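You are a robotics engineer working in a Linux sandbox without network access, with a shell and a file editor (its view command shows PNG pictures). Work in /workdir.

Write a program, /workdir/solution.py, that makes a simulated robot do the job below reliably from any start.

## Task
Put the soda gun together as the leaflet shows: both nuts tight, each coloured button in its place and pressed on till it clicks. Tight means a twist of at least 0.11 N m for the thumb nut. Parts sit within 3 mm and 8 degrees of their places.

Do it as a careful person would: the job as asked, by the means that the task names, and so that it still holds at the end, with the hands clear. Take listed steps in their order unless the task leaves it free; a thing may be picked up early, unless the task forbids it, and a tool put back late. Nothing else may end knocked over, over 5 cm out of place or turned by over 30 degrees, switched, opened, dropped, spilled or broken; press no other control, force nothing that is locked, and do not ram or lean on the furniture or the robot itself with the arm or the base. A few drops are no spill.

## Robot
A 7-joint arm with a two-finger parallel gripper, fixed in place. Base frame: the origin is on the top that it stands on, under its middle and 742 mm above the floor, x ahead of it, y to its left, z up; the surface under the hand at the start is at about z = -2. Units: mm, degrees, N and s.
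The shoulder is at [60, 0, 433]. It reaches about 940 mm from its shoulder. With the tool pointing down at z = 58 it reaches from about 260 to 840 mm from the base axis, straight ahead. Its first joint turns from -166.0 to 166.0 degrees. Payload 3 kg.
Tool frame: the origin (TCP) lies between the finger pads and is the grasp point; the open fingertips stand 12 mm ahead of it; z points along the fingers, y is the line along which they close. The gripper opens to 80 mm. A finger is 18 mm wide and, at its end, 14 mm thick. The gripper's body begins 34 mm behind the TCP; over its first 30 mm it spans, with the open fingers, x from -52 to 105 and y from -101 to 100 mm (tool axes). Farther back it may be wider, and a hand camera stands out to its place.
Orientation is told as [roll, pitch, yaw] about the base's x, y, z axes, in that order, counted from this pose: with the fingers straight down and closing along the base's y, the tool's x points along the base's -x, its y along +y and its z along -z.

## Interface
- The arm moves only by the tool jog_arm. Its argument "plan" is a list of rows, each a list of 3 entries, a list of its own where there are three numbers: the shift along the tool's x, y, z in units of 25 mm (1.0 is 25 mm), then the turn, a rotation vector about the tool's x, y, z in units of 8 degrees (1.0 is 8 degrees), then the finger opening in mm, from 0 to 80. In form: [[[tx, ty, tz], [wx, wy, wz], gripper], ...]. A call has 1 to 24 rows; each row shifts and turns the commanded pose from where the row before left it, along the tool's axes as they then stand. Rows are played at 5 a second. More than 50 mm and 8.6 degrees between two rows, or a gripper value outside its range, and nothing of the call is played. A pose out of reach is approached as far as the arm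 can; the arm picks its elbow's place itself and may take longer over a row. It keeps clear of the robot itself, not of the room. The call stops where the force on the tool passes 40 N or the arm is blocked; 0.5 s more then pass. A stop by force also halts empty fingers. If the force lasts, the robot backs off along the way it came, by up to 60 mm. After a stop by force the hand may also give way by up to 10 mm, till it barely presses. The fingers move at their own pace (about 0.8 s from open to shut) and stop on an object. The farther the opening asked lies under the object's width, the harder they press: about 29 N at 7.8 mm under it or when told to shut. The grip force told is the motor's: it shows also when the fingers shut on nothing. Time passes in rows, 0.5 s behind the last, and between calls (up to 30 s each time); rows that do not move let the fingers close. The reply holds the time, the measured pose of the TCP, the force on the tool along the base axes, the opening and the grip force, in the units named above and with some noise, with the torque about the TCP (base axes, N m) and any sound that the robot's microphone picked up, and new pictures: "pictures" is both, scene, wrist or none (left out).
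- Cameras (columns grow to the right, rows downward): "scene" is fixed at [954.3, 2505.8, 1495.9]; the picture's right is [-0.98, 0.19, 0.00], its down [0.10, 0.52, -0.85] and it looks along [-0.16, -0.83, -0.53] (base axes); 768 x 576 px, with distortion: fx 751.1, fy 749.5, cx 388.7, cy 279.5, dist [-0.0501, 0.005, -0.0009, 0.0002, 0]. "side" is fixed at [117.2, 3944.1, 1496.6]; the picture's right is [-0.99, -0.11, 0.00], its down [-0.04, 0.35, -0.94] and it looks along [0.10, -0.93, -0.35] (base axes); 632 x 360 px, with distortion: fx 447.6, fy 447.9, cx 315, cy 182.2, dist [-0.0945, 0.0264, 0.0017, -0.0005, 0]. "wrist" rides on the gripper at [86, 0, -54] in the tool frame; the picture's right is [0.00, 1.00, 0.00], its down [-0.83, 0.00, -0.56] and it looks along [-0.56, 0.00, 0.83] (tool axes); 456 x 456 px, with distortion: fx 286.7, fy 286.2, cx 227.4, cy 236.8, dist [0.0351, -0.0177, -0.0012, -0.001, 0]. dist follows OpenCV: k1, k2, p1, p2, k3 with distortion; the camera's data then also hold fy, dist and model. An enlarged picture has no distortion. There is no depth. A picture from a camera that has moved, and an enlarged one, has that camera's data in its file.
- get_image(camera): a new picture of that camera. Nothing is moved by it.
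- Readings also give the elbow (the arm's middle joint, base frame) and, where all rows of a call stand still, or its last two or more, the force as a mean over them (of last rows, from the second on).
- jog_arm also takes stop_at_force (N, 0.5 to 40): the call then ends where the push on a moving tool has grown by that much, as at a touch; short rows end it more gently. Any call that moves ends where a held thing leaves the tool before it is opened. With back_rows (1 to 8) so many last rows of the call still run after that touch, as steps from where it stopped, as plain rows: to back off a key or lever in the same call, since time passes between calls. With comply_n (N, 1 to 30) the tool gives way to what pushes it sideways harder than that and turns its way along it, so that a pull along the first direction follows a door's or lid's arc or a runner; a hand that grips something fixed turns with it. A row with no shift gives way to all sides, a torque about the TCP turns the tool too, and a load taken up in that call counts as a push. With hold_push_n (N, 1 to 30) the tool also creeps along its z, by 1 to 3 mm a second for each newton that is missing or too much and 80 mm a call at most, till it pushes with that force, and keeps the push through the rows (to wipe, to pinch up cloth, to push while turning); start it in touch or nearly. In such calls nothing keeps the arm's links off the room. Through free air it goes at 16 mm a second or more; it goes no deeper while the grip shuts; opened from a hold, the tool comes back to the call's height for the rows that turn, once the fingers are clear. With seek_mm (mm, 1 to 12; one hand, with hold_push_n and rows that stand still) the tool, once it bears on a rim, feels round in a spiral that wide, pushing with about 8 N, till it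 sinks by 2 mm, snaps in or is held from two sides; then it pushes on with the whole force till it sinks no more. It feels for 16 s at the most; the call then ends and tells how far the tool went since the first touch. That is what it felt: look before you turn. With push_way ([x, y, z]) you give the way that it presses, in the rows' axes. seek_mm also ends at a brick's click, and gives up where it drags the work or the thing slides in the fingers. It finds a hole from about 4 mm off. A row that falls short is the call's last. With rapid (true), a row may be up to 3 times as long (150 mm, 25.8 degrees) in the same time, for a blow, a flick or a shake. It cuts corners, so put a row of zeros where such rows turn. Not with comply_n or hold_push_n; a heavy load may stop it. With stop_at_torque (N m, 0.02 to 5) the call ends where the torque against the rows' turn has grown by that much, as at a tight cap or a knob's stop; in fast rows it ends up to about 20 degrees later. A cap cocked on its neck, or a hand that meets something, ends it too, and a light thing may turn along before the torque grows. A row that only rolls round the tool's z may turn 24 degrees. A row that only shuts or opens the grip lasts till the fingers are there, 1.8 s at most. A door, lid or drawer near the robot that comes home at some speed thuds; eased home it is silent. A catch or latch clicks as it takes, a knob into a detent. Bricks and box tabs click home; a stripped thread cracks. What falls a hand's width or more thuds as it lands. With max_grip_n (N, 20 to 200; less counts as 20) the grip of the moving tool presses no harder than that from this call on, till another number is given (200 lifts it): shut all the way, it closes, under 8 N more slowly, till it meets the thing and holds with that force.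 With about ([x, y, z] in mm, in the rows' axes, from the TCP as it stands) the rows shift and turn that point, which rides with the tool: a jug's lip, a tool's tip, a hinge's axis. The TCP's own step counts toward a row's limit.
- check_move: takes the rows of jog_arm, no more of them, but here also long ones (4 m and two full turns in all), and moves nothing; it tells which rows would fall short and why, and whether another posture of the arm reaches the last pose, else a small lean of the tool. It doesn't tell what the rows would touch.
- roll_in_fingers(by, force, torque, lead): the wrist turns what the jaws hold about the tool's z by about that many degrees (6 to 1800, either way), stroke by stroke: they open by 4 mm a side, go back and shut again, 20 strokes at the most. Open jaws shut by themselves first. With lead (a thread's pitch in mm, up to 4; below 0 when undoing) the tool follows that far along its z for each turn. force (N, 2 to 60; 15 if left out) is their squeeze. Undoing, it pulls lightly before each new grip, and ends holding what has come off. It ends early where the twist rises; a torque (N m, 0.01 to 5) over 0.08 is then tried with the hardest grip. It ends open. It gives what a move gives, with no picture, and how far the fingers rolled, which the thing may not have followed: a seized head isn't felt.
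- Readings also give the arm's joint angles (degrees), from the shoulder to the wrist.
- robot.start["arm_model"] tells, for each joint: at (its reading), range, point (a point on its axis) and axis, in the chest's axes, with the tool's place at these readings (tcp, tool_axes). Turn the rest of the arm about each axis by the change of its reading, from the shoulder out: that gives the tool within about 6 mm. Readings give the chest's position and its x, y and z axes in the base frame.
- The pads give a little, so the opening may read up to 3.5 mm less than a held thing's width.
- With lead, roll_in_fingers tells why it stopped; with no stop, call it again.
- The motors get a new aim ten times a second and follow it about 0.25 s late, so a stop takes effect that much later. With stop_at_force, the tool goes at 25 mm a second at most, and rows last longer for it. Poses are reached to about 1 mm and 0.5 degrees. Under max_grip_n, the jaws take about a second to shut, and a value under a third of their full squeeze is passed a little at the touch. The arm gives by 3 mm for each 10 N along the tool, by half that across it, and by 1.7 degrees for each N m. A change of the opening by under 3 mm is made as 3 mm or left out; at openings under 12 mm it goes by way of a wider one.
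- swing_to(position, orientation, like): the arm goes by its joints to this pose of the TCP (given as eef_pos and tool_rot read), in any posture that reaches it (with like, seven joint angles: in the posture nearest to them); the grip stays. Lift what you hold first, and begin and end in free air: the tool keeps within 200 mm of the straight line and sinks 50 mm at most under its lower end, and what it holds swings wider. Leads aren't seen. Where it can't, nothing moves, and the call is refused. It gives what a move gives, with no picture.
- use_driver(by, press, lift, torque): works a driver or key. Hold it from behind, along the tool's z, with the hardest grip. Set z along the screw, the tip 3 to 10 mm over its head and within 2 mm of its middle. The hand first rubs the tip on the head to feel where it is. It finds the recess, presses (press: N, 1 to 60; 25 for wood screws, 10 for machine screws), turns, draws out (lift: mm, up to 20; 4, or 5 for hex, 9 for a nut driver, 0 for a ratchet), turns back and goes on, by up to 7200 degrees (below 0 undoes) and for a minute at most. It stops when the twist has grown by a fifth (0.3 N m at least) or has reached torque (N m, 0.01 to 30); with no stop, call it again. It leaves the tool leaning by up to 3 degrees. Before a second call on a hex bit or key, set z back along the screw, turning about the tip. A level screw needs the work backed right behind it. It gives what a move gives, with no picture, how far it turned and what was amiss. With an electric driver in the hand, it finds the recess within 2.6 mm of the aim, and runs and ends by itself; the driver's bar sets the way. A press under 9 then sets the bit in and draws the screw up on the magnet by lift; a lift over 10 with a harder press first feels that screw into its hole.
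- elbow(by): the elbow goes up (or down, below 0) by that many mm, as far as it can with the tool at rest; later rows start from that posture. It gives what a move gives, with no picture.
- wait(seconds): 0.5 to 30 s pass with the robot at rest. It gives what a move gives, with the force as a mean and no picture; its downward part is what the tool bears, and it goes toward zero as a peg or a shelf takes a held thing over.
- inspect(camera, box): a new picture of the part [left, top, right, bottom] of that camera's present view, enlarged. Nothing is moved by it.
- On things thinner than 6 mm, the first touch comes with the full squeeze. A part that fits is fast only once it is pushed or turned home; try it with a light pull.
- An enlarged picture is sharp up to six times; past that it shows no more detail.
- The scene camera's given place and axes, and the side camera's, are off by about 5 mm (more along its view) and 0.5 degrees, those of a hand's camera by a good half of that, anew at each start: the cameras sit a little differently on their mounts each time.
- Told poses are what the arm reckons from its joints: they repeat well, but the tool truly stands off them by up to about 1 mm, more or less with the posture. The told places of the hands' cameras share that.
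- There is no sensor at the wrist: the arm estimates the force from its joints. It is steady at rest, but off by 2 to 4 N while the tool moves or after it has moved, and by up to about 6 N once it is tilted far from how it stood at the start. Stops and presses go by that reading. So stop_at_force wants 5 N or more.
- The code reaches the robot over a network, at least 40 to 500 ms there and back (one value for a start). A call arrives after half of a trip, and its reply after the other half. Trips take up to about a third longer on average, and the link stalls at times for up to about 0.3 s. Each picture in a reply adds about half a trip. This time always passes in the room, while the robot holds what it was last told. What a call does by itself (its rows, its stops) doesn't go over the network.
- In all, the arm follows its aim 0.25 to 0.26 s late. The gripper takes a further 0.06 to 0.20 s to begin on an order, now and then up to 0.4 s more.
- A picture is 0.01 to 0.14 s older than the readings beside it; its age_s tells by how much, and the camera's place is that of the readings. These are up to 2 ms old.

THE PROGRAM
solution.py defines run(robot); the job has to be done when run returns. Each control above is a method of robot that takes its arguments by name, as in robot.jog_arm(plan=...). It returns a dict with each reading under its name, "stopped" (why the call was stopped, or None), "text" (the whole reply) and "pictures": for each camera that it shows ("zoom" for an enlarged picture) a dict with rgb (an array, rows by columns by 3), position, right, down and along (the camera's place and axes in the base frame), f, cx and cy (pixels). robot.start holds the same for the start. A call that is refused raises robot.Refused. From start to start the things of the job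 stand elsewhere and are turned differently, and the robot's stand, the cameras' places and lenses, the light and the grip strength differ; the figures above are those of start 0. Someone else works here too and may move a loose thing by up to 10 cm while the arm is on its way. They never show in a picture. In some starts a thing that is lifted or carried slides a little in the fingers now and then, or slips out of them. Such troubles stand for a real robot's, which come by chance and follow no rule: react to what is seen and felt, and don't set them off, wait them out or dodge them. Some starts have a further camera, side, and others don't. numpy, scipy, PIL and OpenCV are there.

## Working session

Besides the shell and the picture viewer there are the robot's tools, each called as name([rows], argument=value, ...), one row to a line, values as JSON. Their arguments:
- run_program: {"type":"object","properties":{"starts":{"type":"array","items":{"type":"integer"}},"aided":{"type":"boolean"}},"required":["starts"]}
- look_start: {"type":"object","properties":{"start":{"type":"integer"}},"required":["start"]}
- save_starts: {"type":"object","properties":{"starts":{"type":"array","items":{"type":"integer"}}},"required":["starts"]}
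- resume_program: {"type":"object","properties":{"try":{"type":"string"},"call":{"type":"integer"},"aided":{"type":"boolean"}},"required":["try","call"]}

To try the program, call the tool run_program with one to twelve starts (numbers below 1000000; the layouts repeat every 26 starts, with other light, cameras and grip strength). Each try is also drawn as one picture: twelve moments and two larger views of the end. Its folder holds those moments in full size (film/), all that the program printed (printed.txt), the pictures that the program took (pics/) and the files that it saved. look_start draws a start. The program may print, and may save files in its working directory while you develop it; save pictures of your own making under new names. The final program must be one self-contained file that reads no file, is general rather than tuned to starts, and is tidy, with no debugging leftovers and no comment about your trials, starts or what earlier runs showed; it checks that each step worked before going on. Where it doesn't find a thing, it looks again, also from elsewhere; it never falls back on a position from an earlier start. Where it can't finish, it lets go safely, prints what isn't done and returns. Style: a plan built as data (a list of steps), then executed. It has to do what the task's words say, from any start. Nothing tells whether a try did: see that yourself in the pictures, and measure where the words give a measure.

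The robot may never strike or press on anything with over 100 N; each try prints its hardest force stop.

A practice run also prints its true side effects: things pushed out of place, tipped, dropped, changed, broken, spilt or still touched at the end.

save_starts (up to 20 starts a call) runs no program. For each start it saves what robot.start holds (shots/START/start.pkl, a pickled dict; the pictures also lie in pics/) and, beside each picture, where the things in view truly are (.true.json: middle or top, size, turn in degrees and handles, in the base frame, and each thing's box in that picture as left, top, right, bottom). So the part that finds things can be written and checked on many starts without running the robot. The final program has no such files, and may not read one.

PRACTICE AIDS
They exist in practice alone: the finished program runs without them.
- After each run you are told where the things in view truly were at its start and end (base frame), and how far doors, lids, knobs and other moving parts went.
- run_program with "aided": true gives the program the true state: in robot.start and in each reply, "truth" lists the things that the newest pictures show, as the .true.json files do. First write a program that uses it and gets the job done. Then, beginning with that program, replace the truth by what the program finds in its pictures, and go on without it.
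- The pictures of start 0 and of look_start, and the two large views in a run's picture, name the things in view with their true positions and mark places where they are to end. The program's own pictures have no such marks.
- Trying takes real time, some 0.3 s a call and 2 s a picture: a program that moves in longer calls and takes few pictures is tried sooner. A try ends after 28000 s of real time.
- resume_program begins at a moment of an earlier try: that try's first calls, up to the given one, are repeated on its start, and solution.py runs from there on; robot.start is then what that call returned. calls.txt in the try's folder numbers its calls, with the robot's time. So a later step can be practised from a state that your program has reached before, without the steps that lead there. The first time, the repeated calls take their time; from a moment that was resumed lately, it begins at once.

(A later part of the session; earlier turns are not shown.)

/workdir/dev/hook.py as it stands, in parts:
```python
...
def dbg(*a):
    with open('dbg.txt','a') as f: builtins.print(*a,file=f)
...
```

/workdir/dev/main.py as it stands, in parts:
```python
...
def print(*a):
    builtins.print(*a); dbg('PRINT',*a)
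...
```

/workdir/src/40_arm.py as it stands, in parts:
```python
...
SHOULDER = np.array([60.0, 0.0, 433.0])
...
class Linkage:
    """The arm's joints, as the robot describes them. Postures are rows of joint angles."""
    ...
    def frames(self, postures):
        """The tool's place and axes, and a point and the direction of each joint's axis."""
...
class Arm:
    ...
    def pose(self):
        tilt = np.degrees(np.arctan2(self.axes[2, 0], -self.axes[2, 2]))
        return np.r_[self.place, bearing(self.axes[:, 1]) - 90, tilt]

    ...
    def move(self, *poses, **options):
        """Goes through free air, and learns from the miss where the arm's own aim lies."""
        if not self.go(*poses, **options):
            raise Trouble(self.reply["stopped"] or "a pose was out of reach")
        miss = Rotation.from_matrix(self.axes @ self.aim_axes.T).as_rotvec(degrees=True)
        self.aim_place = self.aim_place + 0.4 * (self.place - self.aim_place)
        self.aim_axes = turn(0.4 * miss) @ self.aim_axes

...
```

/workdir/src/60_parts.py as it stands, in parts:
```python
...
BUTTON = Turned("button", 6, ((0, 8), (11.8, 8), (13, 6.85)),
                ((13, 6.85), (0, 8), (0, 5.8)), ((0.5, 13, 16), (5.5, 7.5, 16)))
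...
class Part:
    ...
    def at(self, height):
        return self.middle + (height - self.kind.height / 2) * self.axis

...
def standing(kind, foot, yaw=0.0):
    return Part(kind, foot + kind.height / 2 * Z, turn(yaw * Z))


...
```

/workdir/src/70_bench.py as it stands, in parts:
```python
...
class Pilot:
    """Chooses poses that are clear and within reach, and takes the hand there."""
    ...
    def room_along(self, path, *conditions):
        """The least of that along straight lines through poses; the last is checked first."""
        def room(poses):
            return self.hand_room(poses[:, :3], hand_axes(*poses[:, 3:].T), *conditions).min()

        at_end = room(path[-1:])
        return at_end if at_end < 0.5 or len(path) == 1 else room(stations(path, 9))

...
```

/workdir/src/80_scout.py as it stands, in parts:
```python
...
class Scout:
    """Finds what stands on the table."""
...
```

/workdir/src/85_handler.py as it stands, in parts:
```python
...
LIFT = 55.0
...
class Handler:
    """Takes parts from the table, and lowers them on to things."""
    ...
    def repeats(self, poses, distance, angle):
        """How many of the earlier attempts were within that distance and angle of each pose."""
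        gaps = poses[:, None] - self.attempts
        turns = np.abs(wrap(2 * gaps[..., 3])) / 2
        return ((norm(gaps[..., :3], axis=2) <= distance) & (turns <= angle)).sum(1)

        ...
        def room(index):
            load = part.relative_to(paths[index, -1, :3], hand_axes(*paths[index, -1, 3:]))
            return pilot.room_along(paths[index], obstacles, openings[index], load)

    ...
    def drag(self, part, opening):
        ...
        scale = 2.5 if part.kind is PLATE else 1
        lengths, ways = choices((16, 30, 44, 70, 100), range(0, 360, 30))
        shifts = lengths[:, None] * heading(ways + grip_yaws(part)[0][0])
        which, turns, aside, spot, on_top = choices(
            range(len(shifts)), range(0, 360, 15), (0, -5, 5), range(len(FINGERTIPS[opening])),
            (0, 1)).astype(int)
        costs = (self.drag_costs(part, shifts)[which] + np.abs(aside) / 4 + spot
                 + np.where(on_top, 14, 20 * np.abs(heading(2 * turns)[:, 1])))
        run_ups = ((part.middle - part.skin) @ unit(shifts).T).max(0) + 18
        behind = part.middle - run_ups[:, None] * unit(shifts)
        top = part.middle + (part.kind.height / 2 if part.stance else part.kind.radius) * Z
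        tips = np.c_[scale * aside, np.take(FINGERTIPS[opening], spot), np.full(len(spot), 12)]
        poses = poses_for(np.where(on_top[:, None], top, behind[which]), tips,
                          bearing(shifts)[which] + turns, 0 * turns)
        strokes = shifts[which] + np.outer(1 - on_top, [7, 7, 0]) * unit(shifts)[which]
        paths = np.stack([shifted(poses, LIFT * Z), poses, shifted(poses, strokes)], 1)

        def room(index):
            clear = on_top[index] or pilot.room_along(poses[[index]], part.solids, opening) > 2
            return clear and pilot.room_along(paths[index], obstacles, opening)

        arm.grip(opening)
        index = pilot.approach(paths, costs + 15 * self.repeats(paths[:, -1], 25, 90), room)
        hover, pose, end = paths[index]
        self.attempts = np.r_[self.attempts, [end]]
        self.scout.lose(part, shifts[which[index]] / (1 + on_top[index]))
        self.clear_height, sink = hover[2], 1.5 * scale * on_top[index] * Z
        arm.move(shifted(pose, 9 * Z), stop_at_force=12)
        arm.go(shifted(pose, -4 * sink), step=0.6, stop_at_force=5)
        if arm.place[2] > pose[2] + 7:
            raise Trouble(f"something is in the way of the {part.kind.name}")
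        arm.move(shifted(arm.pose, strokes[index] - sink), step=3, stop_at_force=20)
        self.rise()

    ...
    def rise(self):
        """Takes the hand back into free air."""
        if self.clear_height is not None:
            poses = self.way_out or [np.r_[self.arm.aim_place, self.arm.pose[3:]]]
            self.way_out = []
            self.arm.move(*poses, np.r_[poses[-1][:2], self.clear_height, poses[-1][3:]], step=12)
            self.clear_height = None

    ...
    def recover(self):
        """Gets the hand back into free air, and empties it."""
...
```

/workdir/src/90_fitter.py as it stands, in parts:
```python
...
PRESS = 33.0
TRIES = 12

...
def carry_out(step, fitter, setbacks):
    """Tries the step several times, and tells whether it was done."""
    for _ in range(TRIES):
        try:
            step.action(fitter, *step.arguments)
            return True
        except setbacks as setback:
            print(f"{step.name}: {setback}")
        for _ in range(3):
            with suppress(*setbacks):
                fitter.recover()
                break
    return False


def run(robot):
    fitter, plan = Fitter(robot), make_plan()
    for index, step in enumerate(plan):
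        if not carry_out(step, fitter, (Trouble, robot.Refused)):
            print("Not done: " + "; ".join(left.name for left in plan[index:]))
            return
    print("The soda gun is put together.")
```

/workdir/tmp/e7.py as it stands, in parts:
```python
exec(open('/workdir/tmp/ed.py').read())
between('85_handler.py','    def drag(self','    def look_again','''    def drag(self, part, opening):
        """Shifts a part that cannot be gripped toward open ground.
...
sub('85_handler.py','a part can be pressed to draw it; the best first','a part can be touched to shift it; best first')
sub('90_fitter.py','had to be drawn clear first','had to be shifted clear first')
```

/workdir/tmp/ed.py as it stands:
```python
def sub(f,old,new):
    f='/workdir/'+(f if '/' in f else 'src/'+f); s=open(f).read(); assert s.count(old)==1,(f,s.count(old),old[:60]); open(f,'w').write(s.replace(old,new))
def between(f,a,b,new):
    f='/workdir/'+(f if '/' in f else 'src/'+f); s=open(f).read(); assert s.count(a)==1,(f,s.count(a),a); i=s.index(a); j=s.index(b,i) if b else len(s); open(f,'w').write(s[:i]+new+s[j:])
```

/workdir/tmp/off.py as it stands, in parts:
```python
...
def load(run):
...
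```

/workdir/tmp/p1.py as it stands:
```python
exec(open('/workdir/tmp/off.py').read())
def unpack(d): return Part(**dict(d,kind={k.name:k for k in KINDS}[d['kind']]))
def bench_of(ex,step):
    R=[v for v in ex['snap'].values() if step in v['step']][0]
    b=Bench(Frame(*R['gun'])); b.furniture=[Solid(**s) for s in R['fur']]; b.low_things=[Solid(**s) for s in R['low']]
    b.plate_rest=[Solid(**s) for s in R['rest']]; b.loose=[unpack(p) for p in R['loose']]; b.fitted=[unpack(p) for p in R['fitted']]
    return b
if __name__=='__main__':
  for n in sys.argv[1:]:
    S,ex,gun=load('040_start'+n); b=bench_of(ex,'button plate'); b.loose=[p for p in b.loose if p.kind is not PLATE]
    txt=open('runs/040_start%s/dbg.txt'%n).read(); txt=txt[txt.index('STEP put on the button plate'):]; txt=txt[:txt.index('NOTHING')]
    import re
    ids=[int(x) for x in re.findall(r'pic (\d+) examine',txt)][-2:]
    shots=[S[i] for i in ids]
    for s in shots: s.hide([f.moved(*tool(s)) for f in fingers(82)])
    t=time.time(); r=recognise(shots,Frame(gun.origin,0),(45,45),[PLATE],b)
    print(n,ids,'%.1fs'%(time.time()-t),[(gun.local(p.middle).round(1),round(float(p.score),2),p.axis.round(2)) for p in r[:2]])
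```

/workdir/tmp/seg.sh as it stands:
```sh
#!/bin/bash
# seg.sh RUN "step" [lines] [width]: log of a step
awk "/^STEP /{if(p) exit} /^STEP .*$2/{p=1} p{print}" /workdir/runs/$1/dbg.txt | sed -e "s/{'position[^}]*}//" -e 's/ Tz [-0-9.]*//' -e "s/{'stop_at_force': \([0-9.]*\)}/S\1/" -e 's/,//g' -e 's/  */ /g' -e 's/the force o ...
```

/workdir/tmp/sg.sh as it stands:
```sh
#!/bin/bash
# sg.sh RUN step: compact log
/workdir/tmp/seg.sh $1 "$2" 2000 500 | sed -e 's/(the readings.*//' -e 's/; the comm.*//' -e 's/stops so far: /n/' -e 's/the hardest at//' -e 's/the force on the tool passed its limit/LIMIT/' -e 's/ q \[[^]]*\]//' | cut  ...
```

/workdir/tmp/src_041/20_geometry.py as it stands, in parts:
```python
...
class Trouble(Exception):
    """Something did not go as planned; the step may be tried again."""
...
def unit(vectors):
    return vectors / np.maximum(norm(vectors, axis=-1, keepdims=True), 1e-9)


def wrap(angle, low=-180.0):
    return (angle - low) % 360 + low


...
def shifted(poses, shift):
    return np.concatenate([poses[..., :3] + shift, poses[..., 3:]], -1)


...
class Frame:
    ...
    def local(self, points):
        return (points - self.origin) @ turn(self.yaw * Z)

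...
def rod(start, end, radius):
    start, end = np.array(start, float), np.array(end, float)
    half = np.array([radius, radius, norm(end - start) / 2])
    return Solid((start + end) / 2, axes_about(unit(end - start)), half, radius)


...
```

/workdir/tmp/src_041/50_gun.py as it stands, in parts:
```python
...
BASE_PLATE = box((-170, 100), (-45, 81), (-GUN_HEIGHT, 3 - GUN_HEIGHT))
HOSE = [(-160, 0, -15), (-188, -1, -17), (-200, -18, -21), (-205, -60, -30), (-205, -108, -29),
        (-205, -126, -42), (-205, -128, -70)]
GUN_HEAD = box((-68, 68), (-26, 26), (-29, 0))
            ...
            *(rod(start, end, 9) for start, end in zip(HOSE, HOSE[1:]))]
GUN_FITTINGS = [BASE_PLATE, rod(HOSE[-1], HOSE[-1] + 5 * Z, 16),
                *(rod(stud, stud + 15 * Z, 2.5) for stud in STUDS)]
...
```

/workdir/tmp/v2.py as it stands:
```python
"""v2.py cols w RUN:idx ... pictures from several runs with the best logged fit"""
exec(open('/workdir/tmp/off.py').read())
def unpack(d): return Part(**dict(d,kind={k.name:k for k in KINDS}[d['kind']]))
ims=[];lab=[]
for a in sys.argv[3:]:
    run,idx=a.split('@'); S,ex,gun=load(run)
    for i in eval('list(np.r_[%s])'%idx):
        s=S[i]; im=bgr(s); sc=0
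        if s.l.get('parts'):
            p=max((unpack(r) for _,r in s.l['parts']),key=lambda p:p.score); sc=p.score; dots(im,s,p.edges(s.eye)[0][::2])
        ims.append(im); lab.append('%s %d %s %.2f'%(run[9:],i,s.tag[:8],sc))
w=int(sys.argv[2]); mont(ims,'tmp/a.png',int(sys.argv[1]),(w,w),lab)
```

```bash
cd /workdir && cp -r src tmp/src_042 && cat > tmp/e1.py <<'E'
exec(open('/workdir/tmp/ed.py').read())
sub('50_gun.py','''HOSE = [(-160, 0, -15), (-188, -1, -17), (-200, -18, -21), (-205, -60, -30), (-205, -108, -29),
        (-205, -126, -42), (-205, -128, -70)]''','''HOSE = [(-160, 0, -15), (-188, -1, -18), (-199, -17, -23), (-205, -58, -30), (-205, -107, -30),
        (-205, -119, -41), (-205, -120, -70)]''')
sub('50_gun.py','rod(HOSE[-1], HOSE[-1] + 5 * Z, 16)','rod(HOSE[-1], HOSE[-1] + 6 * Z, 18)')
E
python3 tmp/e1.py && python3 tmp/h2.py
```

```text
[-338.84 -172.01   44.22]
[   8.77 -175.87   30.15]
[-17.62 -75.36 109.05]
[-11.78 -43.22 103.37]
[-198.06    2.46  160.23]
[-199.29    5.44  155.9 ]
(456, 456, 3)
```

View /workdir/tmp/a.png

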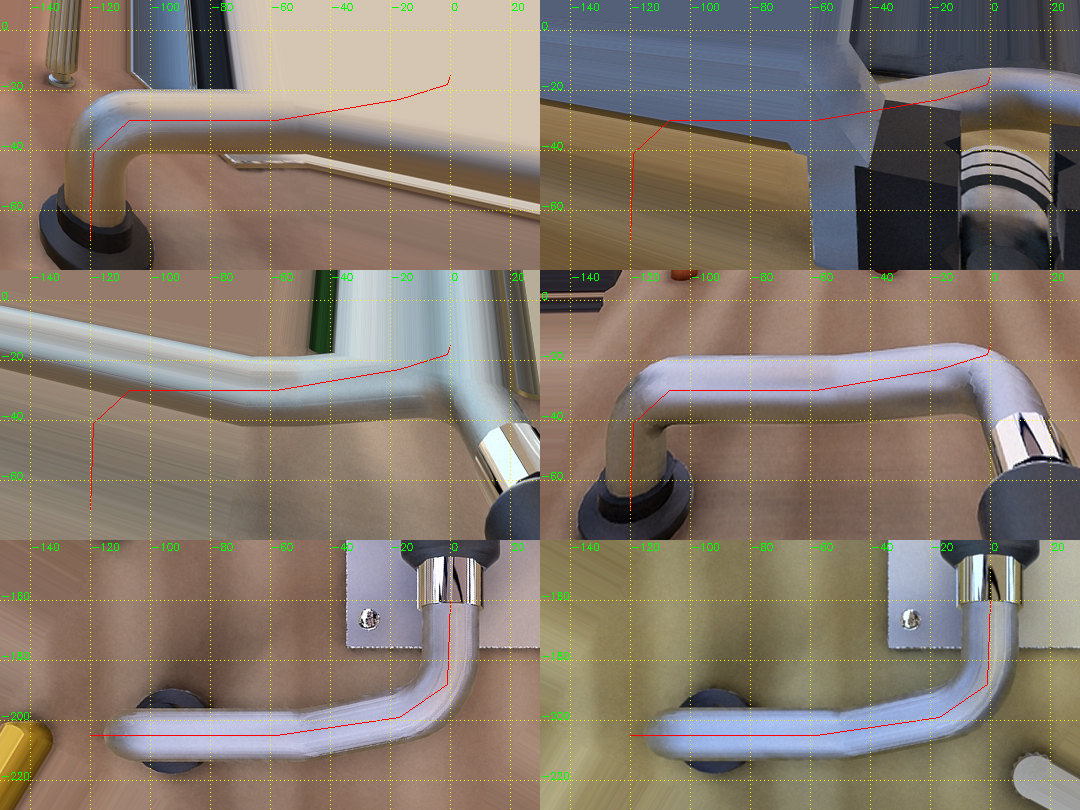

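```bash
cd /workdir && ls shots | head -3; ls tmp/*.py | tr '\n' ' '; cat > tmp/fake.py <<'E'
__name__='x'
exec(open('/workdir/tmp/p1.py').read())
START=pickle.load(open(glob.glob('/workdir/shots/*/start.pkl')[0],'rb'))
class Done(Exception): pass
class FakeArm(Arm):
    def __init__(s):
        s.linkage=Linkage(START); s.width=s.opening=80.; s.set(np.array(START['joint angles'],float)); s.log=[]
    def set(s,q):
        s.joints=q; (s.place,),(s.axes,),_,_=s.linkage.frames(q[None]); s.aim_place,s.aim_axes=s.place,s.axes
    def grip(s,o): s.width=s.opening=float(o)
    def swing(s,q): s.set(q); return True
    def can_follow(s,p): return True
def fake(b):
    arm=FakeArm(); pilot=Pilot(arm,b); sc=Scout(pilot); h=Handler(pilot,sc)
    ap=pilot.approach
    def approach(paths,costs,room):
        i=ap(paths,costs,room); raise Done(paths[i],np.broadcast_to(costs,len(paths))[i],room(i))
    pilot.approach=approach
    return h
def attempt(b,fn,*a):
    t=time.time()
    try: fn(*a)
    except NoWay: return 'NOWAY %.0fs'%(time.time()-t)
    except Done as d:
        p,c,r=d.args; L=b.gun.local(p[:,:3]).round()
        return 'ok cost %.0f room %.1f at %s -> %s yaw %.0f tilt %.0f %.0fs'%(c,r,L[1],L[2],wrap(p[1,3]-b.gun.yaw),p[1,4],time.time()-t)
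E
cat > tmp/f1.py <<'E'
exec(open('/workdir/tmp/fake.py').read())
S,ex,gun=load('042_start337'); b=bench_of(ex,'get 1')
print([(p.kind.name,gun.local(p.middle).round()) for p in b.loose]); print(gun.local(SHOULDER))
b.loose=[p for p in b.loose if norm(gun.local(p.middle)[:2]-[-123,-109])>10]
p=standing(BUTTON,b.table.at([-195,-61,0])); b.loose.append(p)
h=fake(b); print(attempt(b,h.pick,p))
for o in (0,80): print(o,attempt(b,h.drag,p,o))
E
python3 tmp/f1.py
```

```text
0
1
10
tmp/behind.py tmp/build.py tmp/cg.py tmp/col.py tmp/corner.py tmp/drop.py tmp/drop2.py tmp/dz.py tmp/e1.py tmp/e2.py tmp/e3.py tmp/e4.py tmp/e5.py tmp/e6.py tmp/e7.py tmp/ed.py tmp/g1.py tmp/g2.py tmp/g3.py tmp/g4.py tmp/g5.py tmp/h1.py tmp/h2.py tmp/k1.py tmp/k2.py tmp/k3.py tmp/lf.py tmp/lm.py tmp/logmont.py tmp/m1.py tmp/m2.py tmp/m3.py tmp/m4.py tmp/m5.py tmp/mont.py tmp/n1.py tmp/n2.py tmp/n3.py tmp/n4.py tmp/n5.py tmp/n6.py tmp/nut.py tmp/off.py tmp/p1.py tmp/p2.py tmp/pl.py tmp/ref.py tmp/ref2.py tmp/s1.py tmp/s2.py tmp/s3.py tmp/s4.py tmp/s5.py tmp/slips.py tmp/st.py tmp/st2.py tmp/stress.py tmp/t.py tmp/t1.py tmp/t10.py tmp/t11.py tmp/t2.py tmp/t3.py tmp/t4.py tmp/t5.py tmp/t6.py tmp/t7.py tmp/t8.py tmp/t9.py tmp/tri.py tmp/v1.py tmp/v2.py tmp/views.py tmp/x1.py [('button', array([-383., -146.,  -64.])), ('button', array([-274.,   38.,  -63.])), ('button', array([-253.,   90.,  -63.])), ('button', array([-329.,  -85.,  -64.])), ('thumb nut', array([ 216., -179.,  -61.])), ('thumb nut', array([-304.,  -19.,  -61.])), ('button', array([ -30., -135.,  -64.])), ('valve', array([-65., -73., -52.])), ('valve', array([ 99., 122., -52.])), ('valve', array([ 22.,  34., -49.])), ('valve', array([ 132., -183.,  -52.])), ('valve', array([314., 106., -52.])), ('valve', array([162., 171., -52.])), ('button',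 array([-123., -109.,  -64.]))]
[-401.48  199.83  370.95]
NOWAY 21s
0 NOWAY 65s
80 ok cost 7 room 1.5 at [-199. -116.  -52.] -> [-216. -100.  -52.] yaw -43 tilt 0 35s
```

```bash
cd /workdir && ls runs | grep -E "^03[5-9]|^04[01]" | awk -F_ '{print $1}' | uniq -c; tmp/sg.sh 041_start437 "press the yellow" 200 | head -20; tmp/sg.sh 042_start141 "back 9" 220 | grep -B12 -A12 -m1 "LIMIT.*12[0-9]\|128" | head -50
```

```text
      6 035
     12 036
      1 037
     12 038
      1 039
     12 040
     12 041
> sweep 
 #1116 1804.9 swing_to [451.0 -132.0 269.7] [0.1 -0.1 104.9] F [1.8 1.1 -1.1] w 79.8 0.0
 #1118 pic 231 sweep
 #1119 1810.4 swing_to [388.6 -0.8 297.3] [0.0 19.9 -15.1] F [0.4 0.5 -1.1] w 79.8 0.0
 #1121 pic 232 sweep
< sweep valve+0 [-195.6 -85.6 -63. ] s0.35 | valve+1 [-216.1 -115.1 -53.2] s0.23
> examine valve+0 [-195.6 -85.6 -63. ] s0.35
 #1122 1820.0 swing_to [405.1 -30.9 90.8] [-0.2 -10.2 179.9] F [-0.4 0.9 0.7] w 79.8 0.2
 #1124 pic 233 examine
 #1125 1822.7 swing_to [404.9 -31.4 119.1] [-0.2 -10.1 179.8] F [0.0 0.4 -1.6] w 79.8 0.1
 #1126 1826.2 swing_to [389.8 -3.7 103.6] [4.2 6.8 44.8] F [0.4 1.6 -0.4] w 79.8 0.0
 #1127 1829.9 swing_to [380.5 -5.5 118.9] [-0.2 -10.0 -90.0] F [1.3 2.4 -1.0] w 79.8 0.1
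 #1128 1831.3 swing_to [380.1 -5.9 90.4] [-0.1 -10.1 -90.0] F [0.0 1.4 -0.4] w 79.8 0.1
 #1130 pic 234 examine
< examine valve+0 [-195.2 -85.5 -63.2] s0.51 [135. 149. 161.]
> pick valve+0 [-195.2 -85.5 -63.2] s0.51
> drag valve+0 [-195.2 -85.5 -63.2] s0.51 
 #1131 1864.6 jog2 g0 [380.2 -5.5 90.4] [-0.2 -10.0 -90.0] F [0.2 2.2 0.3] w 0.0 21.0
> drag valve+0 [-195.2 -85.5 -63.2] s0.51 
 #1132 1896.5 jog2 g80 [380.2 -5.5 90.3] [-0.2 -10.0 -90.0] F [0.1 2.2 0.3] w 80.0 0.0
 #1133 1924.4 swing_to [380.0 -5.4 119.6] [-0.2 -10.0 -90.0] F [0.8 3.0 0.2] w 80.0 0.0
 #1134 1926.4 swing_to [407.0 -21.8 107.1] [-5.1 0.2 -30.2] F [-0.9 2.0 -0.2] w 80.0 0.1
 #1135 1928.4 swing_to [440.2 -50.7 119.4] [0.1 0.2 29.3] F [0.7 0.3 -1.3] w 80.0 0.0
 #1136 1929.5 swing_to [440.5 -50.6 73.1] [0.1 0.2 29.1] F [0.3 1.5 -1.9] w 80.0 0.1
 #1137 check every row is in reach
```

```bash
cd /workdir && for r in runs/042*; do echo $r; grep -E "PRINT" $r/dbg.txt | cut -c7-90 | uniq -c | tr -s ' ' | tr '\n' ';'; echo; done
```

```text
runs/042_start141
 3 get 0: the button plate had to be shifted clear first; 1 back 0: the button plate had to be shifted clear first; 1 LOST button; 1 get 8: stopped in row 6: the held thing left the tool; the commanded pose is now the; 1 back 9: the valve had to be shifted clear first; 1 back 9: stopped in row 4: the force on the tool passed its limit at 56 N (the readin; 1 back 9: the fingers missed the valve; 1 back 9: the valve had to be shifted clear first; 1 back 9: stopped in row 4: the force on the tool passed its limit at 52 N (the readin; 1 back 9: stopped in row 4: the force on the tool passed its limit at 77 N (the readin; 1 FAILED back 9; 1 The soda gun is put together.;
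runs/042_start189
 1 get 0: the button plate had to be shifted clear first; 6 back 0: the button plate had to be shifted clear first; 1 FAILED back 0; 6 back 2: the fingers cannot get at the button; 1 FAILED back 2; 1 back 3: the fingers missed the button; 1 drop 6: the held thing left the tool; the commanded pose is now the measured one; 1 get 7: the valve is no longer where it was; 1 away 9: the held thing left the tool; the commanded pose is now the measured one; 1 The soda gun is put together.;
runs/042_start213
 1 LOST button plate; 1 back 1: the button is no longer where it was; 1 LOST button; 1 get 5: stopped in row 2: the force on the tool changed by as much as was asked; the ; 1 LOST thumb nut; 1 LOST valve; 1 The soda gun is put together.;
runs/042_start217
 1 LOST thumb nut; 1 The soda gun is put together.;
runs/042_start220
 1 back 0: the button plate had to be shifted clear first; 1 get 1: stopped in row 2: the force on the tool changed by as much as was asked; the ; 1 back 5: the thumb nut is no longer where it was; 1 The soda gun is put together.;
runs/042_start237
 1 drop 0: the force on the tool passed its limit at 51 N (the readings are from after ; 1 LOST button; 1 back 4: the button had to be shifted clear first; 1 LOST thumb nut; 1 back 6: the thumb nut had to be shifted clear first; 3 back 9: the valve had to be shifted clear first; 1 back 9: a pose was out of reach; 2 back 9: the valve had to be shifted clear first; 1 FAILED back 9; 1 The soda gun is put together.;
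runs/042_start244
 6 back 0: the button plate had to be shifted clear first; 1 FAILED back 0; 1 get 7: the valve is no longer where it was; 1 The soda gun is put together.;
runs/042_start325
 1 LOST button; 1 drop 5: the held thing left the tool; the commanded pose is now the measured one; 1 get 7: stopped in row 6: the held thing left the tool; the commanded pose is now the; 1 The soda gun is put together.;
runs/042_start328
 3 back 0: the button plate had to be shifted clear first; 1 back 5: stopped in row 6: the held thing left the tool; the commanded pose is now th; 1 get 7: the valve is no longer where it was; 1 LOST valve; 1 back 9: the fingers missed the valve; 5 back 9: the valve had to be shifted clear first; 1 FAILED back 9; 1 The soda gun is put together.;
runs/042_start337
 1 get 1: the fingers missed the button; 5 get 1: the fingers cannot get at the button; 1 FAILED get 1; 1 The soda gun is put together.;
runs/042_start433
 1 get 1: the button had to be shifted clear first; 1 LOST thumb nut; 1 get 7: the valve is no longer where it was; 1 The soda gun is put together.;
runs/042_start435
 1 drop 0: the held thing left the tool; the commanded pose is now the measured one; 1 get 1: the button is no longer where it was; 1 back 2: the fingers missed the button; 1 away 5: stopped in row 4: the held thing left the tool; the commanded pose is now th; 1 drop 6: the held thing left the tool; the commanded pose is now the measured one; 1 back 9: the fingers cannot get at the valve; 1 away 9: the held thing left the tool; the commanded pose is now the measured one; 1 The soda gun is put together.;
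```

```bash
cd /workdir && tmp/sg.sh 042_start141 "back 9" 175 | grep -vE "swing_to|pic |examine|check every" | sed -n 8,50p; grep -A12 -m1 "STEP press the yellow" runs/036_start3*/dbg.txt -h | head -14 | cut -c1-230
```

```text
> drag valve+0 [-195.2 -85.5 -63.2] s0.51 
 #1132 1896.5 jog2 g80 [380.2 -5.5 90.3] [-0.2 -10.0 -90.0] F [0.1 2.2 0.3] w 80.0 0.0
 #1138 1932.3 jog2 g80 S12 [440.5 -50.7 27.0] [0.0 0.1 29.1] F [-0.1 1.5 -1.5] w 80.0 0.1
 #1139 1936.2 jog16 g80 S5 [440.0 -50.5 17.6] [0.1 0.2 29.1] F [-1.3 1.7 -1.4] w 80.0 0.1
 #1140 1938.5 jog8 g80 S20 [419.6 -62.1 17.5] [0.1 0.1 29.1] F [0.2 0.5 -0.7] w 80.0 0.2
 #1141 1940.4 jog6 g80 [419.0 -61.5 72.0] [0.1 0.2 29.1] F [0.7 2.1 -2.0] w 80.0 0.0
PRINT back 9: the valve had to be shifted clear first
> recover
 #1142 1941.5 jog2 g80 [419.7 -61.4 72.1] [0.1 0.2 29.1] F [0.4 2.5 -1.7] w 80.0 0.1
> pick valve+0 [-202.1 -86. -63.5] s0.54
> drag valve+0 [-202.1 -86. -63.5] s0.54 
 #1151 1985.0 jog2 g0 [357.8 -43.2 96.6] [0.1 0.2 30.1] F [1.8 0.5 -1.1] w 0.0 21.5
> drag valve+0 [-202.1 -86. -63.5] s0.54 
 #1152 2016.8 jog2 g80 [357.8 -43.2 96.6] [0.1 0.2 30.1] F [1.8 0.6 -1.0] w 80.0 0.0
 #1155 2052.4 jog2 g80 S12 [364.8 -37.6 26.3] [0.0 -0.1 126.1] F [0.2 2.0 0.1] w 80.0 0.0
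 #1156 2056.1 jog15 g80 S5 [365.0 -37.5 17.6] [0.0 -0.1 126.1] F [0.4 1.1 1.1] w 80.0 0.0
 #1157 2058.4 jog8 g80 S20 [346.5 -50.8 17.6] [0.0 -0.1 126.1] F [0.4 0.0 0.2] w 80.0 0.0
 #1158 2059.8 jog6 g80 [345.7 -50.7 29.2] [0.1 -0.1 126.1] F [2.2 1.0 -3.6] w 80.0 0.1 n1  56 N stopped in row 4: LIMIT at 56 N 
PRINT back 9: stopped in row 4: LIMIT at 56 N 
> recover
 #1159 2060.9 jog2 g80 [345.8 -50.7 29.3] [0.0 -0.1 126.1] F [0.5 1.2 0.5] w 80.0 0.0 n1  56 N
 #1160 2062.8 jog5 g80 [345.8 -51.1 72.8] [0.0 -0.1 126.1] F [1.6 0.8 -1.9] w 80.0 0.1 n1  56 N
> pick valve+0 [-211.1 -87.6 -63.1] s0.59
 #1171 2108.0 jog2 g51.0989 [346.3 -67.8 71.4] [0.1 28.0 -142.4] F [0.8 1.2 0.0] w 51.1 0.0 n1  56 N
 #1172 2111.1 jog2 g51.0989 S12 [362.3 -55.9 18.4] [0.1 28.0 -142.4] F [0.2 3.2 0.3] w 51.1 0.1 n1  56 N
 #1173 2112.4 jog3 g51.0989 S12 [363.0 -55.9 18.4] [0.5 28.1 -142.4] F [-1.6 1.6 6.8] w 51.1 0.7 n1  56 N
 #1174 2113.8 jog2 g0 [363.4 -56.3 21.3] [0.3 28.0 -142.3] F [-3.3 0.7 6.4] w 0.0 18.4 n2  56 N stopped in row 1: LIMIT at 40 N 
 #1175 2115.7 jog2 g51.0989 [363.4 -56.2 21.0] [0.2 27.9 -142.3] F [-1.5 0.9 0.8] w 51.5 0.0 n2  56 N
PRINT back 9: the fingers missed the valve
> recover
 #1176 2116.8 jog2 g51.0989 [363.4 -56.2 21.0] [0.2 27.9 -142.3] F [-1.3 0.6 0.7] w 51.5 0.1 n2  56 N
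 #1177 2118.7 jog6 g51.0989 [346.8 -67.5 69.2] [0.2 27.9 -142.3] F [0.3 1.1 -0.9] w 51.5 0.1 n2  56 N
 #1178 2120.2 jog2 g80 [346.9 -67.6 69.0] [0.2 27.9 -142.3] F [0.2 1.0 -0.7] w 80.0 0.0 n2  56 N
> pick valve+0 [-202.7 -87.4 -63.5] s0.50
> drag valve+0 [-202.7 -87.4 -63.5] s0.50 
 #1187 2166.2 jog2 g0 [361.7 -48.3 97.0] [-0.2 0.0 30.0] F [-0.2 1.1 0.5] w 0.0 21.3 n2  56 N
> drag valve+0 [-202.7 -87.4 -63.5] s0.50 
 #1188 2198.1 jog2 g80 [361.7 -48.3 96.9] [-0.2 0.0 30.0] F [-0.2 1.1 0.5] w 79.8 0.0 n2  56 N
 #1191 2233.6 jog2 g80 S12 [380.4 -33.6 26.6] [0.0 0.1 126.5] F [-0.2 2.2 0.5] w 79.8 0.0 n2  56 N
 #1192 2237.4 jog16 g80 S5 [380.7 -33.8 17.3] [0.0 0.1 126.5] F [-0.3 0.3 1.2] w 79.8 0.0 n2  56 N
 #1193 2239.7 jog8 g80 S20 [398.5 -20.5 16.6] [0.0 0.1 126.5] F [-0.3 1.0 -0.9] w 79.8 0.1 n2  56 N
 #1194 2241.6 jog6 g80 [399.0 -20.6 73.0] [0.0 0.1 126.5] F [-0.1 0.5 -1.6] w 79.8 0.1 n2  56 N
PRINT back 9: the valve had to be shifted clear first
STEP press the yellow button home call 683 real 2269
   #684 1321.4 jog2 g0  [499.8, -248.7, 173.9] [-0.1, -10.0, -14.8] F [0.3, 0.8, -1.8] Tz 0.04 w 0.0 20.3 q [-36, 20, 6, 141, 3, 8, -18]
   #685 1322.6 swing_to {'position': [523.5, -254.7, 153.7], 'like': [-29, 26, 0, 131, 0, 23, -14]} [523.5, -254.4, 153.9] [0.1, -0.1, -14.9] F [-0.4, 0.5, -1.6] Tz 0.19 w 0.0 20.3 q [-28, 26, 0, 130, 0, 23, -14]
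   #686 check every row is in reach
   #687 1323.9 jog3 g0  [523.6, -254.8, 123.0] [0.0, -0.2, -14.9] F [-0.5, -1.0, -0.9] Tz 0.14 w 0.0 20.0 q [-28, 30, 0, 129, 0, 19, -14]
   #688 1325.6 jog5 g0 {'stop_at_force': 12} [523.3, -254.3, 108.6] [0.0, -0.2, -14.9] F [-0.5, -0.4, 0.1] Tz 0.05 w 0.0 20.2 q [-28, 32, 0, 128, 0, 18, -14]
   #689 1330.1 jog22 g0 {'stop_at_force': 33.0} [524.5, -254.8, 103.5] [0.1, 0.2, -14.9] F [-1.8, 0.9, 2.0] Tz 0.2 w 0.0 20.2 q [-28, 33, 0, 128, 0, 18, -14] heard: snap stopped in row 19: the force on the tool changed by as much 
   #690 1332.0 jog6 g0  [523.5, -254.5, 153.3] [0.1, 0.2, -14.9] F [-2.0, 0.3, -2.9] Tz -0.03 w 0.0 19.7 q [-28, 26, 0, 130, 0, 23, -14]
> height_on  
   #691 1333.1 wait {'seconds': 0.5} [523.6, -254.6, 153.0] [0.1, 0.2, -14.9] F [-2.1, 0.4, -2.9] Tz -0.02 w 0.0 19.8 q [-28, 26, 0, 130, 0, 23, -14]
   #692 pic 131 height_on
< height_on 0.0 s0.66
STEP put on the orange button call 692 real 2279
--
```

```bash
cd /workdir && cat > tmp/e2.py <<'E'
exec(open('/workdir/tmp/ed.py').read())
sub('85_handler.py','''            clear = on_top[index] or pilot.room_along(poses[[index]], part.solids, opening) > 2
            return clear and pilot.room_along(paths[index], obstacles, opening)
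''','''            hover, pose, end = paths[index]
            way = np.array([hover, pose, end] + on_top[index] * [shifted(end, LIFT * Z), end])
            clear = on_top[index] or pilot.room_along(pose[None], part.solids, opening) > 2
            return clear and pilot.room_along(way, obstacles, opening)
''')
sub('85_handler.py','''            raise Trouble(f"something is in the way of the {part.kind.name}")
''','''            raise Trouble(f"something is in the way of the {part.kind.name}")
        self.way_out = [] if on_top[index] else [arm.pose]
''')
sub('85_handler.py','''            self.arm.move(*poses, np.r_[poses[-1][:2], self.clear_height, poses[-1][3:]], step=12)
''','''            above = np.r_[poses[-1][:2], self.clear_height, poses[-1][3:]]
            self.arm.move(*poses, above, step=12, stop_at_force=25)
''')
sub('90_fitter.py','TRIES = 12','TRIES = 16')
between('90_fitter.py','''    for _ in range(TRIES):
''','''def run(robot)''','''    for attempt in range(TRIES):
        try:
            if attempt:
                fitter.recover()
            step.action(fitter, *step.arguments)
            return True
        except setbacks as setback:
            print(f"{step.name}: {setback}")
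    with suppress(*setbacks):
        fitter.recover()
    return False


''')
E
python3 tmp/e2.py; for n in 189 244; do tmp/sg.sh 042_start$n "back 0" 150 | grep -vE "swing_to|> examine|check every|refine|recover|> pick|> drag|jog2 g(0|80) \[|S12|jog[56] g" | head -34; done
```

```text
STEP back 0 call 251 real 1345
 #255 pic 71 examine
 #258 pic 72 examine
< examine button plate+1 [-62.2 -65.1 -65.1] s0.78 [182. 177. 166.]
 #263 414.7 jog16 g0 S5 [588.8 179.7 7.6] [-0.1 0.1 123.1] F [-0.5 0.6 0.8] w 0.0 25.3
 #264 417.9 jog13 g0 S20 [557.2 159.0 7.1] [-0.2 0.1 123.1] F [-1.0 1.4 1.0] w 0.0 25.5
PRINT back 0: the button plate had to be shifted clear first
 #270 pic 73 examine
 #273 pic 74 examine
< examine button plate+1 [-64.8 -62.7 -65.1] s0.76 [187. 189. 188.]
 #278 466.7 jog16 g0 S5 [592.6 191.7 6.9] [0.1 0.0 139.9] F [-1.2 1.3 0.8] w 0.0 27.1
 #279 468.9 jog8 g0 S20 [574.2 178.4 6.3] [0.1 0.1 139.9] F [-0.8 0.7 -0.4] w 0.0 27.0
PRINT back 0: the button plate had to be shifted clear first
 #285 pic 75 examine
 #288 pic 76 examine
< examine button plate+1 [-64.8 -63. -64.7] s0.78 [195. 194. 188.]
 #293 523.8 jog16 g0 S5 [593.2 191.5 7.9] [0.1 -0.1 140.2] F [-0.4 1.9 0.6] w 0.0 26.6
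 #294 525.9 jog8 g0 S20 [574.1 177.7 7.3] [0.1 -0.1 140.2] F [-0.6 1.3 -0.1] w 0.0 27.2
PRINT back 0: the button plate had to be shifted clear first
 #300 pic 77 examine
 #303 pic 78 examine
< examine button plate+1 [-64.8 -62.8 -65.2] s0.76 [196. 195. 189.]
 #308 582.9 jog16 g0 S5 [592.9 191.7 7.7] [0.0 0.1 140.0] F [-1.2 1.1 0.4] w 0.0 27.2
 #309 585.1 jog8 g0 S20 [574.2 178.0 7.0] [0.0 0.1 140.0] F [0.1 0.3 0.2] w 0.0 27.5
PRINT back 0: the button plate had to be shifted clear first
 #315 pic 79 examine
 #318 pic 80 examine
< examine button plate+1 [-64.8 -63. -64.8] s0.79 [184. 182. 177.]
 #323 643.0 jog16 g0 S5 [593.2 190.9 7.2] [0.1 0.1 139.8] F [-0.1 0.7 0.5] w 0.0 26.8
 #324 645.2 jog8 g0 S20 [574.7 177.6 7.0] [0.1 0.1 139.8] F [-0.7 0.7 0.1] w 0.0 27.4
PRINT back 0: the button plate had to be shifted clear first
 #330 pic 81 examine
 #333 pic 82 examine
< examine button plate+1 [-64.8 -62.8 -65.1] s0.76 [191. 189. 183.]
STEP back 0 call 238 real 1596
 #242 pic 68 examine
 #245 pic 69 examine
< examine button plate+1 [ 13.1 -69.5 -65.2] s0.80 [207. 195. 167.]
 #250 381.7 jog15 g0 S5 [548.9 92.4 9.3] [0.1 0.0 99.8] F [-0.4 0.8 0.7] w 0.0 28.4
 #251 383.9 jog8 g0 S20 [544.5 115.2 9.6] [0.1 0.0 99.8] F [-0.4 -1.0 0.1] w 0.0 28.5
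PRINT back 0: the button plate had to be shifted clear first
 #257 pic 70 examine
 #260 pic 71 examine
< examine button plate+1 [ 22.5 -60. -65.1] s0.74 [181. 167. 142.]
 #265 427.5 jog15 g0 S5 [545.6 105.5 10.4] [-0.2 0.0 98.3] F [0.3 -1.9 1.6] w 0.0 29.1
 #266 429.6 jog8 g0 S20 [542.6 128.4 10.2] [-0.2 0.0 98.3] F [0.6 -1.8 0.9] w 0.0 29.0
PRINT back 0: the button plate had to be shifted clear first
 #272 pic 72 examine
 #275 pic 73 examine
< examine button plate+1 [ 32.5 -51.4 -64.1] s0.72 [160. 149. 129.]
 #280 468.4 jog24 g0 S5 [538.3 216.5 14.3] [0.0 0.0 -37.4] F [1.1 -0.8 1.9] w 0.0 31.3 stopped in row 17: FORCE
 #281 473.7 jog24 g0 S20 [579.1 161.0 12.2] [-0.1 1.0 -37.6] F [-4.6 5.0 8.6] w 0.0 31.2
PRINT back 0: the button plate had to be shifted clear first
 #287 pic 74 examine
 #290 pic 75 examine
< examine button plate+1 [ 31.7 -55. -64.6] s0.79 [192. 190. 162.]
 #295 523.3 jog15 g0 S5 [512.6 120.9 9.9] [0.1 0.1 157.1] F [-1.2 0.0 0.3] w 0.0 28.1
 #296 525.5 jog8 g0 S20 [522.2 142.2 9.5] [0.1 0.1 157.1] F [-2.2 -2.9 0.3] w 0.0 28.8
PRINT back 0: the button plate had to be shifted clear first
 #302 pic 76 examine
 #305 pic 77 examine
< examine button plate+1 [ 49.2 -49.2 -64.5] s0.74 [182. 175. 156.]
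 #310 563.3 jog15 g0 S5 [585.2 297.5 10.8] [0.0 0.0 -22.1] F [-0.8 0.8 2.3] w 0.0 30.4
 #311 565.5 jog8 g0 S20 [576.6 275.4 10.6] [0.0 0.0 -22.1] F [-0.8 1.4 1.3] w 0.0 30.9
PRINT back 0: the button plate had to be shifted clear first
 #317 pic 78 examine
 #320 pic 79 examine
< examine button plate+1 [ 31. -53.5 -64.8] s0.74 [189. 181. 162.]
```

```bash
cd /workdir && python3 tmp/v2.py 4 300 042_start189@71,72,75,76 042_start244@68,70,72,74,76,78
```

```text
(no output)
```

View /workdir/tmp/a.png

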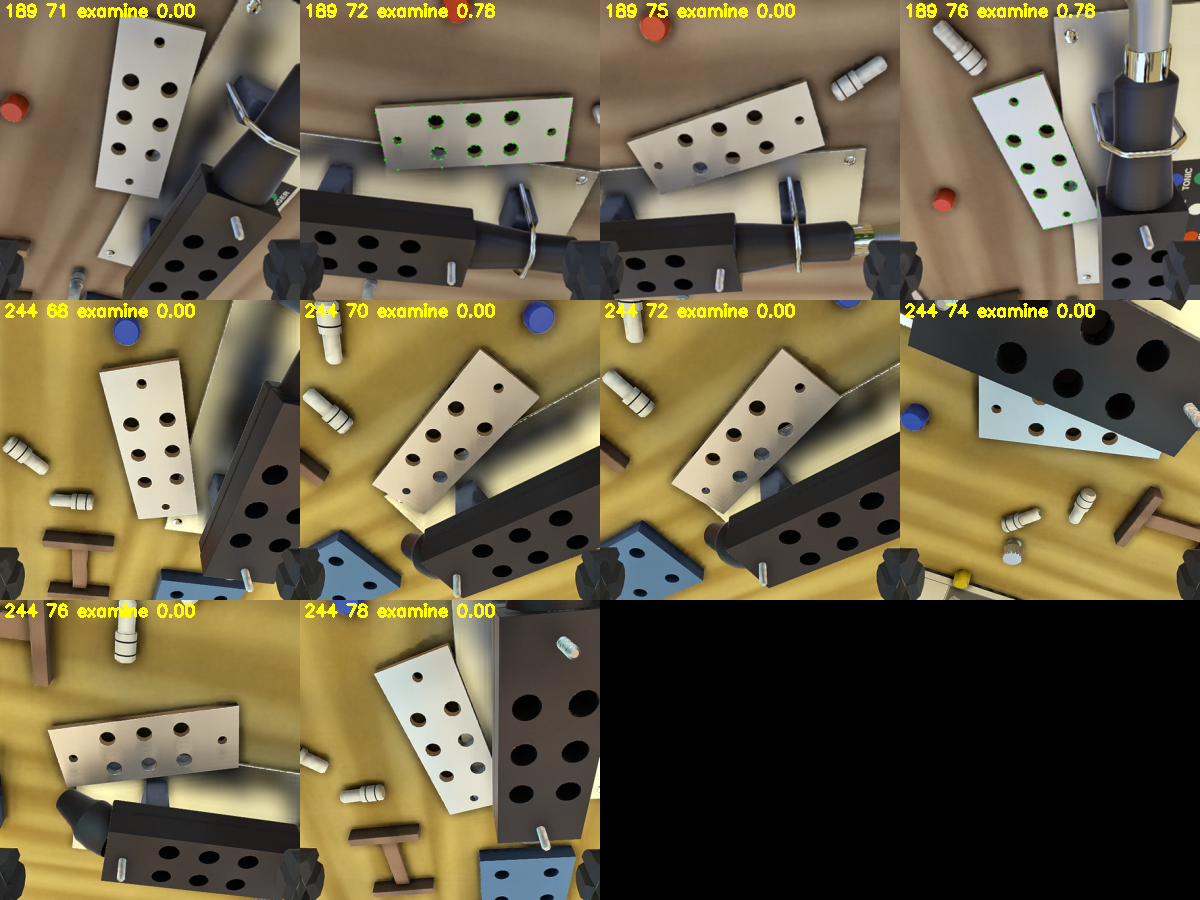

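```bash
cd /workdir && cat > tmp/e3.py <<'E'
exec(open('/workdir/tmp/ed.py').read())
sub('85_handler.py','''        run_ups = ((part.middle - part.skin) @ unit(shifts).T).max(0) + 18
''','''        offsets = part.middle - part.skin
        in_line = np.abs(offsets @ np.cross(Z, unit(shifts)).T) < 16
        run_ups = (in_line * (offsets @ unit(shifts).T)).max(0) + 18
''')
sub('85_handler.py','''        arm.grip(opening)
        index = pilot.approach(paths, costs + 15 * self.repeats(paths[:, -1], 25, 90), room)
''','''        repeats = self.repeats(paths[:, -1], 25, 90)
        arm.grip(opening)
        index = pilot.approach(paths, np.where(repeats > 2, np.inf, costs + 15 * repeats), room)
''')
E
python3 tmp/e3.py; cat > tmp/l1.py <<'E'
exec(open('/workdir/tmp/k1.py').read())
for run in sorted(glob.glob('runs/042*')):
    txt=open(run+'/dbg.txt').read()
    if 'LOST' not in txt: continue
    S,ex,gun=load(run[5:])
    for m in re.finditer(r'PRINT LOST (.*)',txt):
        seg=txt[txt.rfind('STEP',0,m.start()):m.start()]; step=re.match(r'STEP (.*) call',seg).group(1)
        ids=[int(x) for x in re.findall(r'pic (\d+)',seg)]
        inj=re.findall(r'INJECT drop at (.*)',txt[:m.start()])[-1:]
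        nxt=re.search(r'STEP (.*) call',txt[m.end():]); b=bench_of(ex,nxt.group(1)); T={}
        for i in ids:
            for t in S[i]._l['truth'] or []:
                if t['name'].endswith(m.group(1)) and all(norm(np.array(t['centre'])[:2]-p.middle[:2])>12 for p in b.loose):
                    T.setdefault((t['name'],tuple(gun.local(np.array(t['centre'])).round(-0))),[]).append(i)
        print(run[5:],step,m.group(1),inj,ids[0],ids[-1],{k:v[:12] for k,v in T.items()})
E
python3 tmp/l1.py
```

```text
042_start141 back 4 button ['[-176.2    65.46  102.81]'] 112 183 {('red button', (-490.0, 88.0, -62.0)): [112, 113, 114, 116, 117, 118, 119, 120, 121, 122, 123, 124]}
042_start213 back 0 button plate ['[  2.51 -67.92  89.66]'] 70 111 {('button plate', (2.0, -76.0, -29.0)): [72, 73, 74, 75, 80, 81, 82, 89, 90, 96, 97]}
042_start213 back 1 button ['[104.24 -56.02  88.46]'] 113 250 {('white button', (5.0, -62.0, -62.0)): [125, 131, 132, 133, 139, 140, 141, 142, 147, 148, 149, 150]}
042_start213 back 6 thumb nut ['[-17.59 -54.02  91.56]'] 297 366 {('thumb nut', (-3.0, -91.0, -53.0)): [299, 300, 305, 306, 311, 312, 313, 320, 321, 327, 328, 332]}
042_start213 back 8 valve ['[-107.48   46.63  110.46]'] 379 420 {('valve', (-58.0, 25.0, -61.0)): [381, 383, 384, 389, 390, 391, 393, 399, 400, 405, 406, 413]}
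042_start217 back 6 thumb nut ['[96.17 61.32 82.61]'] 190 253 {('thumb nut', (82.0, 7.0, -57.0)): [200, 204]}
042_start237 back 1 button ['[125.09  53.11  95.45]'] 84 169 {('yellow button', (238.0, 165.0, -62.0)): [84, 85, 86, 87, 88, 89, 90, 91, 92, 93, 94, 95]}
042_start237 back 5 thumb nut ['[ 90.77 -79.64 100.55]'] 204 281 {('thumb nut', (126.0, -23.0, -61.0)): [204, 205, 206, 207, 208, 209, 210, 211, 212, 213, 214, 215]}
042_start325 back 1 button ['[-33.33 -63.28  86.89]'] 73 155 {('white button', (13.0, 9.0, -60.0)): [73, 74, 75, 76, 77, 78, 79, 80, 81, 82, 83, 84]}Traceback (most recent call last):
  File "/workdir/tmp/l1.py", line 10, in <module>
    nxt=re.search(r'STEP (.*) call',txt[m.end():]); b=bench_of(ex,nxt.group(1)); T={}
                                                      ~~~~~~~~^^^^^^^^^^^^^^^^^
  File "<string>", line 4, in bench_of
IndexError: list index out of range
```

```bash
cd /workdir && tmp/sg.sh 042_start237 "back 5" 260 | grep -E "^[<>] (examine|sweep)" | head -40; python3 tmp/v2.py 4 300 042_start237@204:216
```

```text
> examine button-1 [-280. 160. -60.] s1.00
< examine button+1 [-280.9 160.4 -63.6] s0.66 [ 61. 126. 79.]
> examine thumb nut+1 [ 90.9 -78.6 -60. ] s1.00
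< examine NOTHING
> sweep 
< sweep thumb nut+0 [-254.2 266.9 -61.4] s0.34 | thumb nut+0 [-224.9 232.2 -60.4] s0.29 | thumb nut+0 [-189.6 199.5 -60. ] s0.28 | thumb nut+0 [-249.4 254.3 -60.3] s0.28 | thumb nut+0 [-212.2 219.9 -59.4] s0.27 | thumb nut+0 [-205.5 214.3 -60.1] s0.25
> examine thumb nut+0 [-254.2 266.9 -61.4] s0.34
< examine NOTHING
> examine thumb nut+0 [-224.9 232.2 -60.4] s0.29
< examine NOTHING
> examine thumb nut+0 [-189.6 199.5 -60. ] s0.28
< examine NOTHING
> examine thumb nut+0 [-212.2 219.9 -59.4] s0.27
< examine NOTHING
> sweep 
< sweep thumb nut+0 [-28.6 -32.6 -57.7] s0.32 | thumb nut+0 [ 3.9 -32.6 -57.6] s0.32 | thumb nut+0 [ 47.8 -32.7 -57.7] s0.31 | thumb nut+0 [ 27.7 -32.7 -57.7] s0.31 | thumb nut+0 [ 37.1 -32.7 -57.7] s0.31 | thumb nut+0 [-47.9 69.5 -60.7] s0.30 | thumb nut+0 [-
> examine thumb nut+0 [-28.6 -32.6 -57.7] s0.32
< examine NOTHING
> examine thumb nut+0 [ 3.9 -32.6 -57.6] s0.32
< examine NOTHING
> examine thumb nut+0 [ 47.8 -32.7 -57.7] s0.31
< examine NOTHING
> examine thumb nut+0 [ 27.7 -32.7 -57.7] s0.31
< examine NOTHING
> examine thumb nut+0 [-47.9 69.5 -60.7] s0.30
< examine NOTHING
> examine thumb nut+0 [-215.3 -118.7 -61.6] s0.29
< examine NOTHING
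> sweep 
< sweep thumb nut+0 [ 8.1 23.2 -57.6] s0.34 | thumb nut+0 [ 65.9 -6.3 -57.7] s0.29 | thumb nut+0 [-10.7 23.1 -58.2] s0.28 | thumb nut+0 [ 77.5 -56.4 -60.4] s0.25 | thumb nut+0 [-123. -35.2 -63.2] s0.25 | thumb nut+0 [ 69. -54.4 -59.6] s0.25 | thumb nut+0 [ 9. 
> examine thumb nut+0 [ 8.1 23.2 -57.6] s0.34
< examine NOTHING
> examine thumb nut+0 [ 65.9 -6.3 -57.7] s0.29
< examine NOTHING
> examine thumb nut+0 [-10.7 23.1 -58.2] s0.28
< examine NOTHING
> examine thumb nut+0 [ 77.5 -56.4 -60.4] s0.25
< examine NOTHING
> examine thumb nut+0 [-123. -35.2 -63.2] s0.25
< examine NOTHING
```

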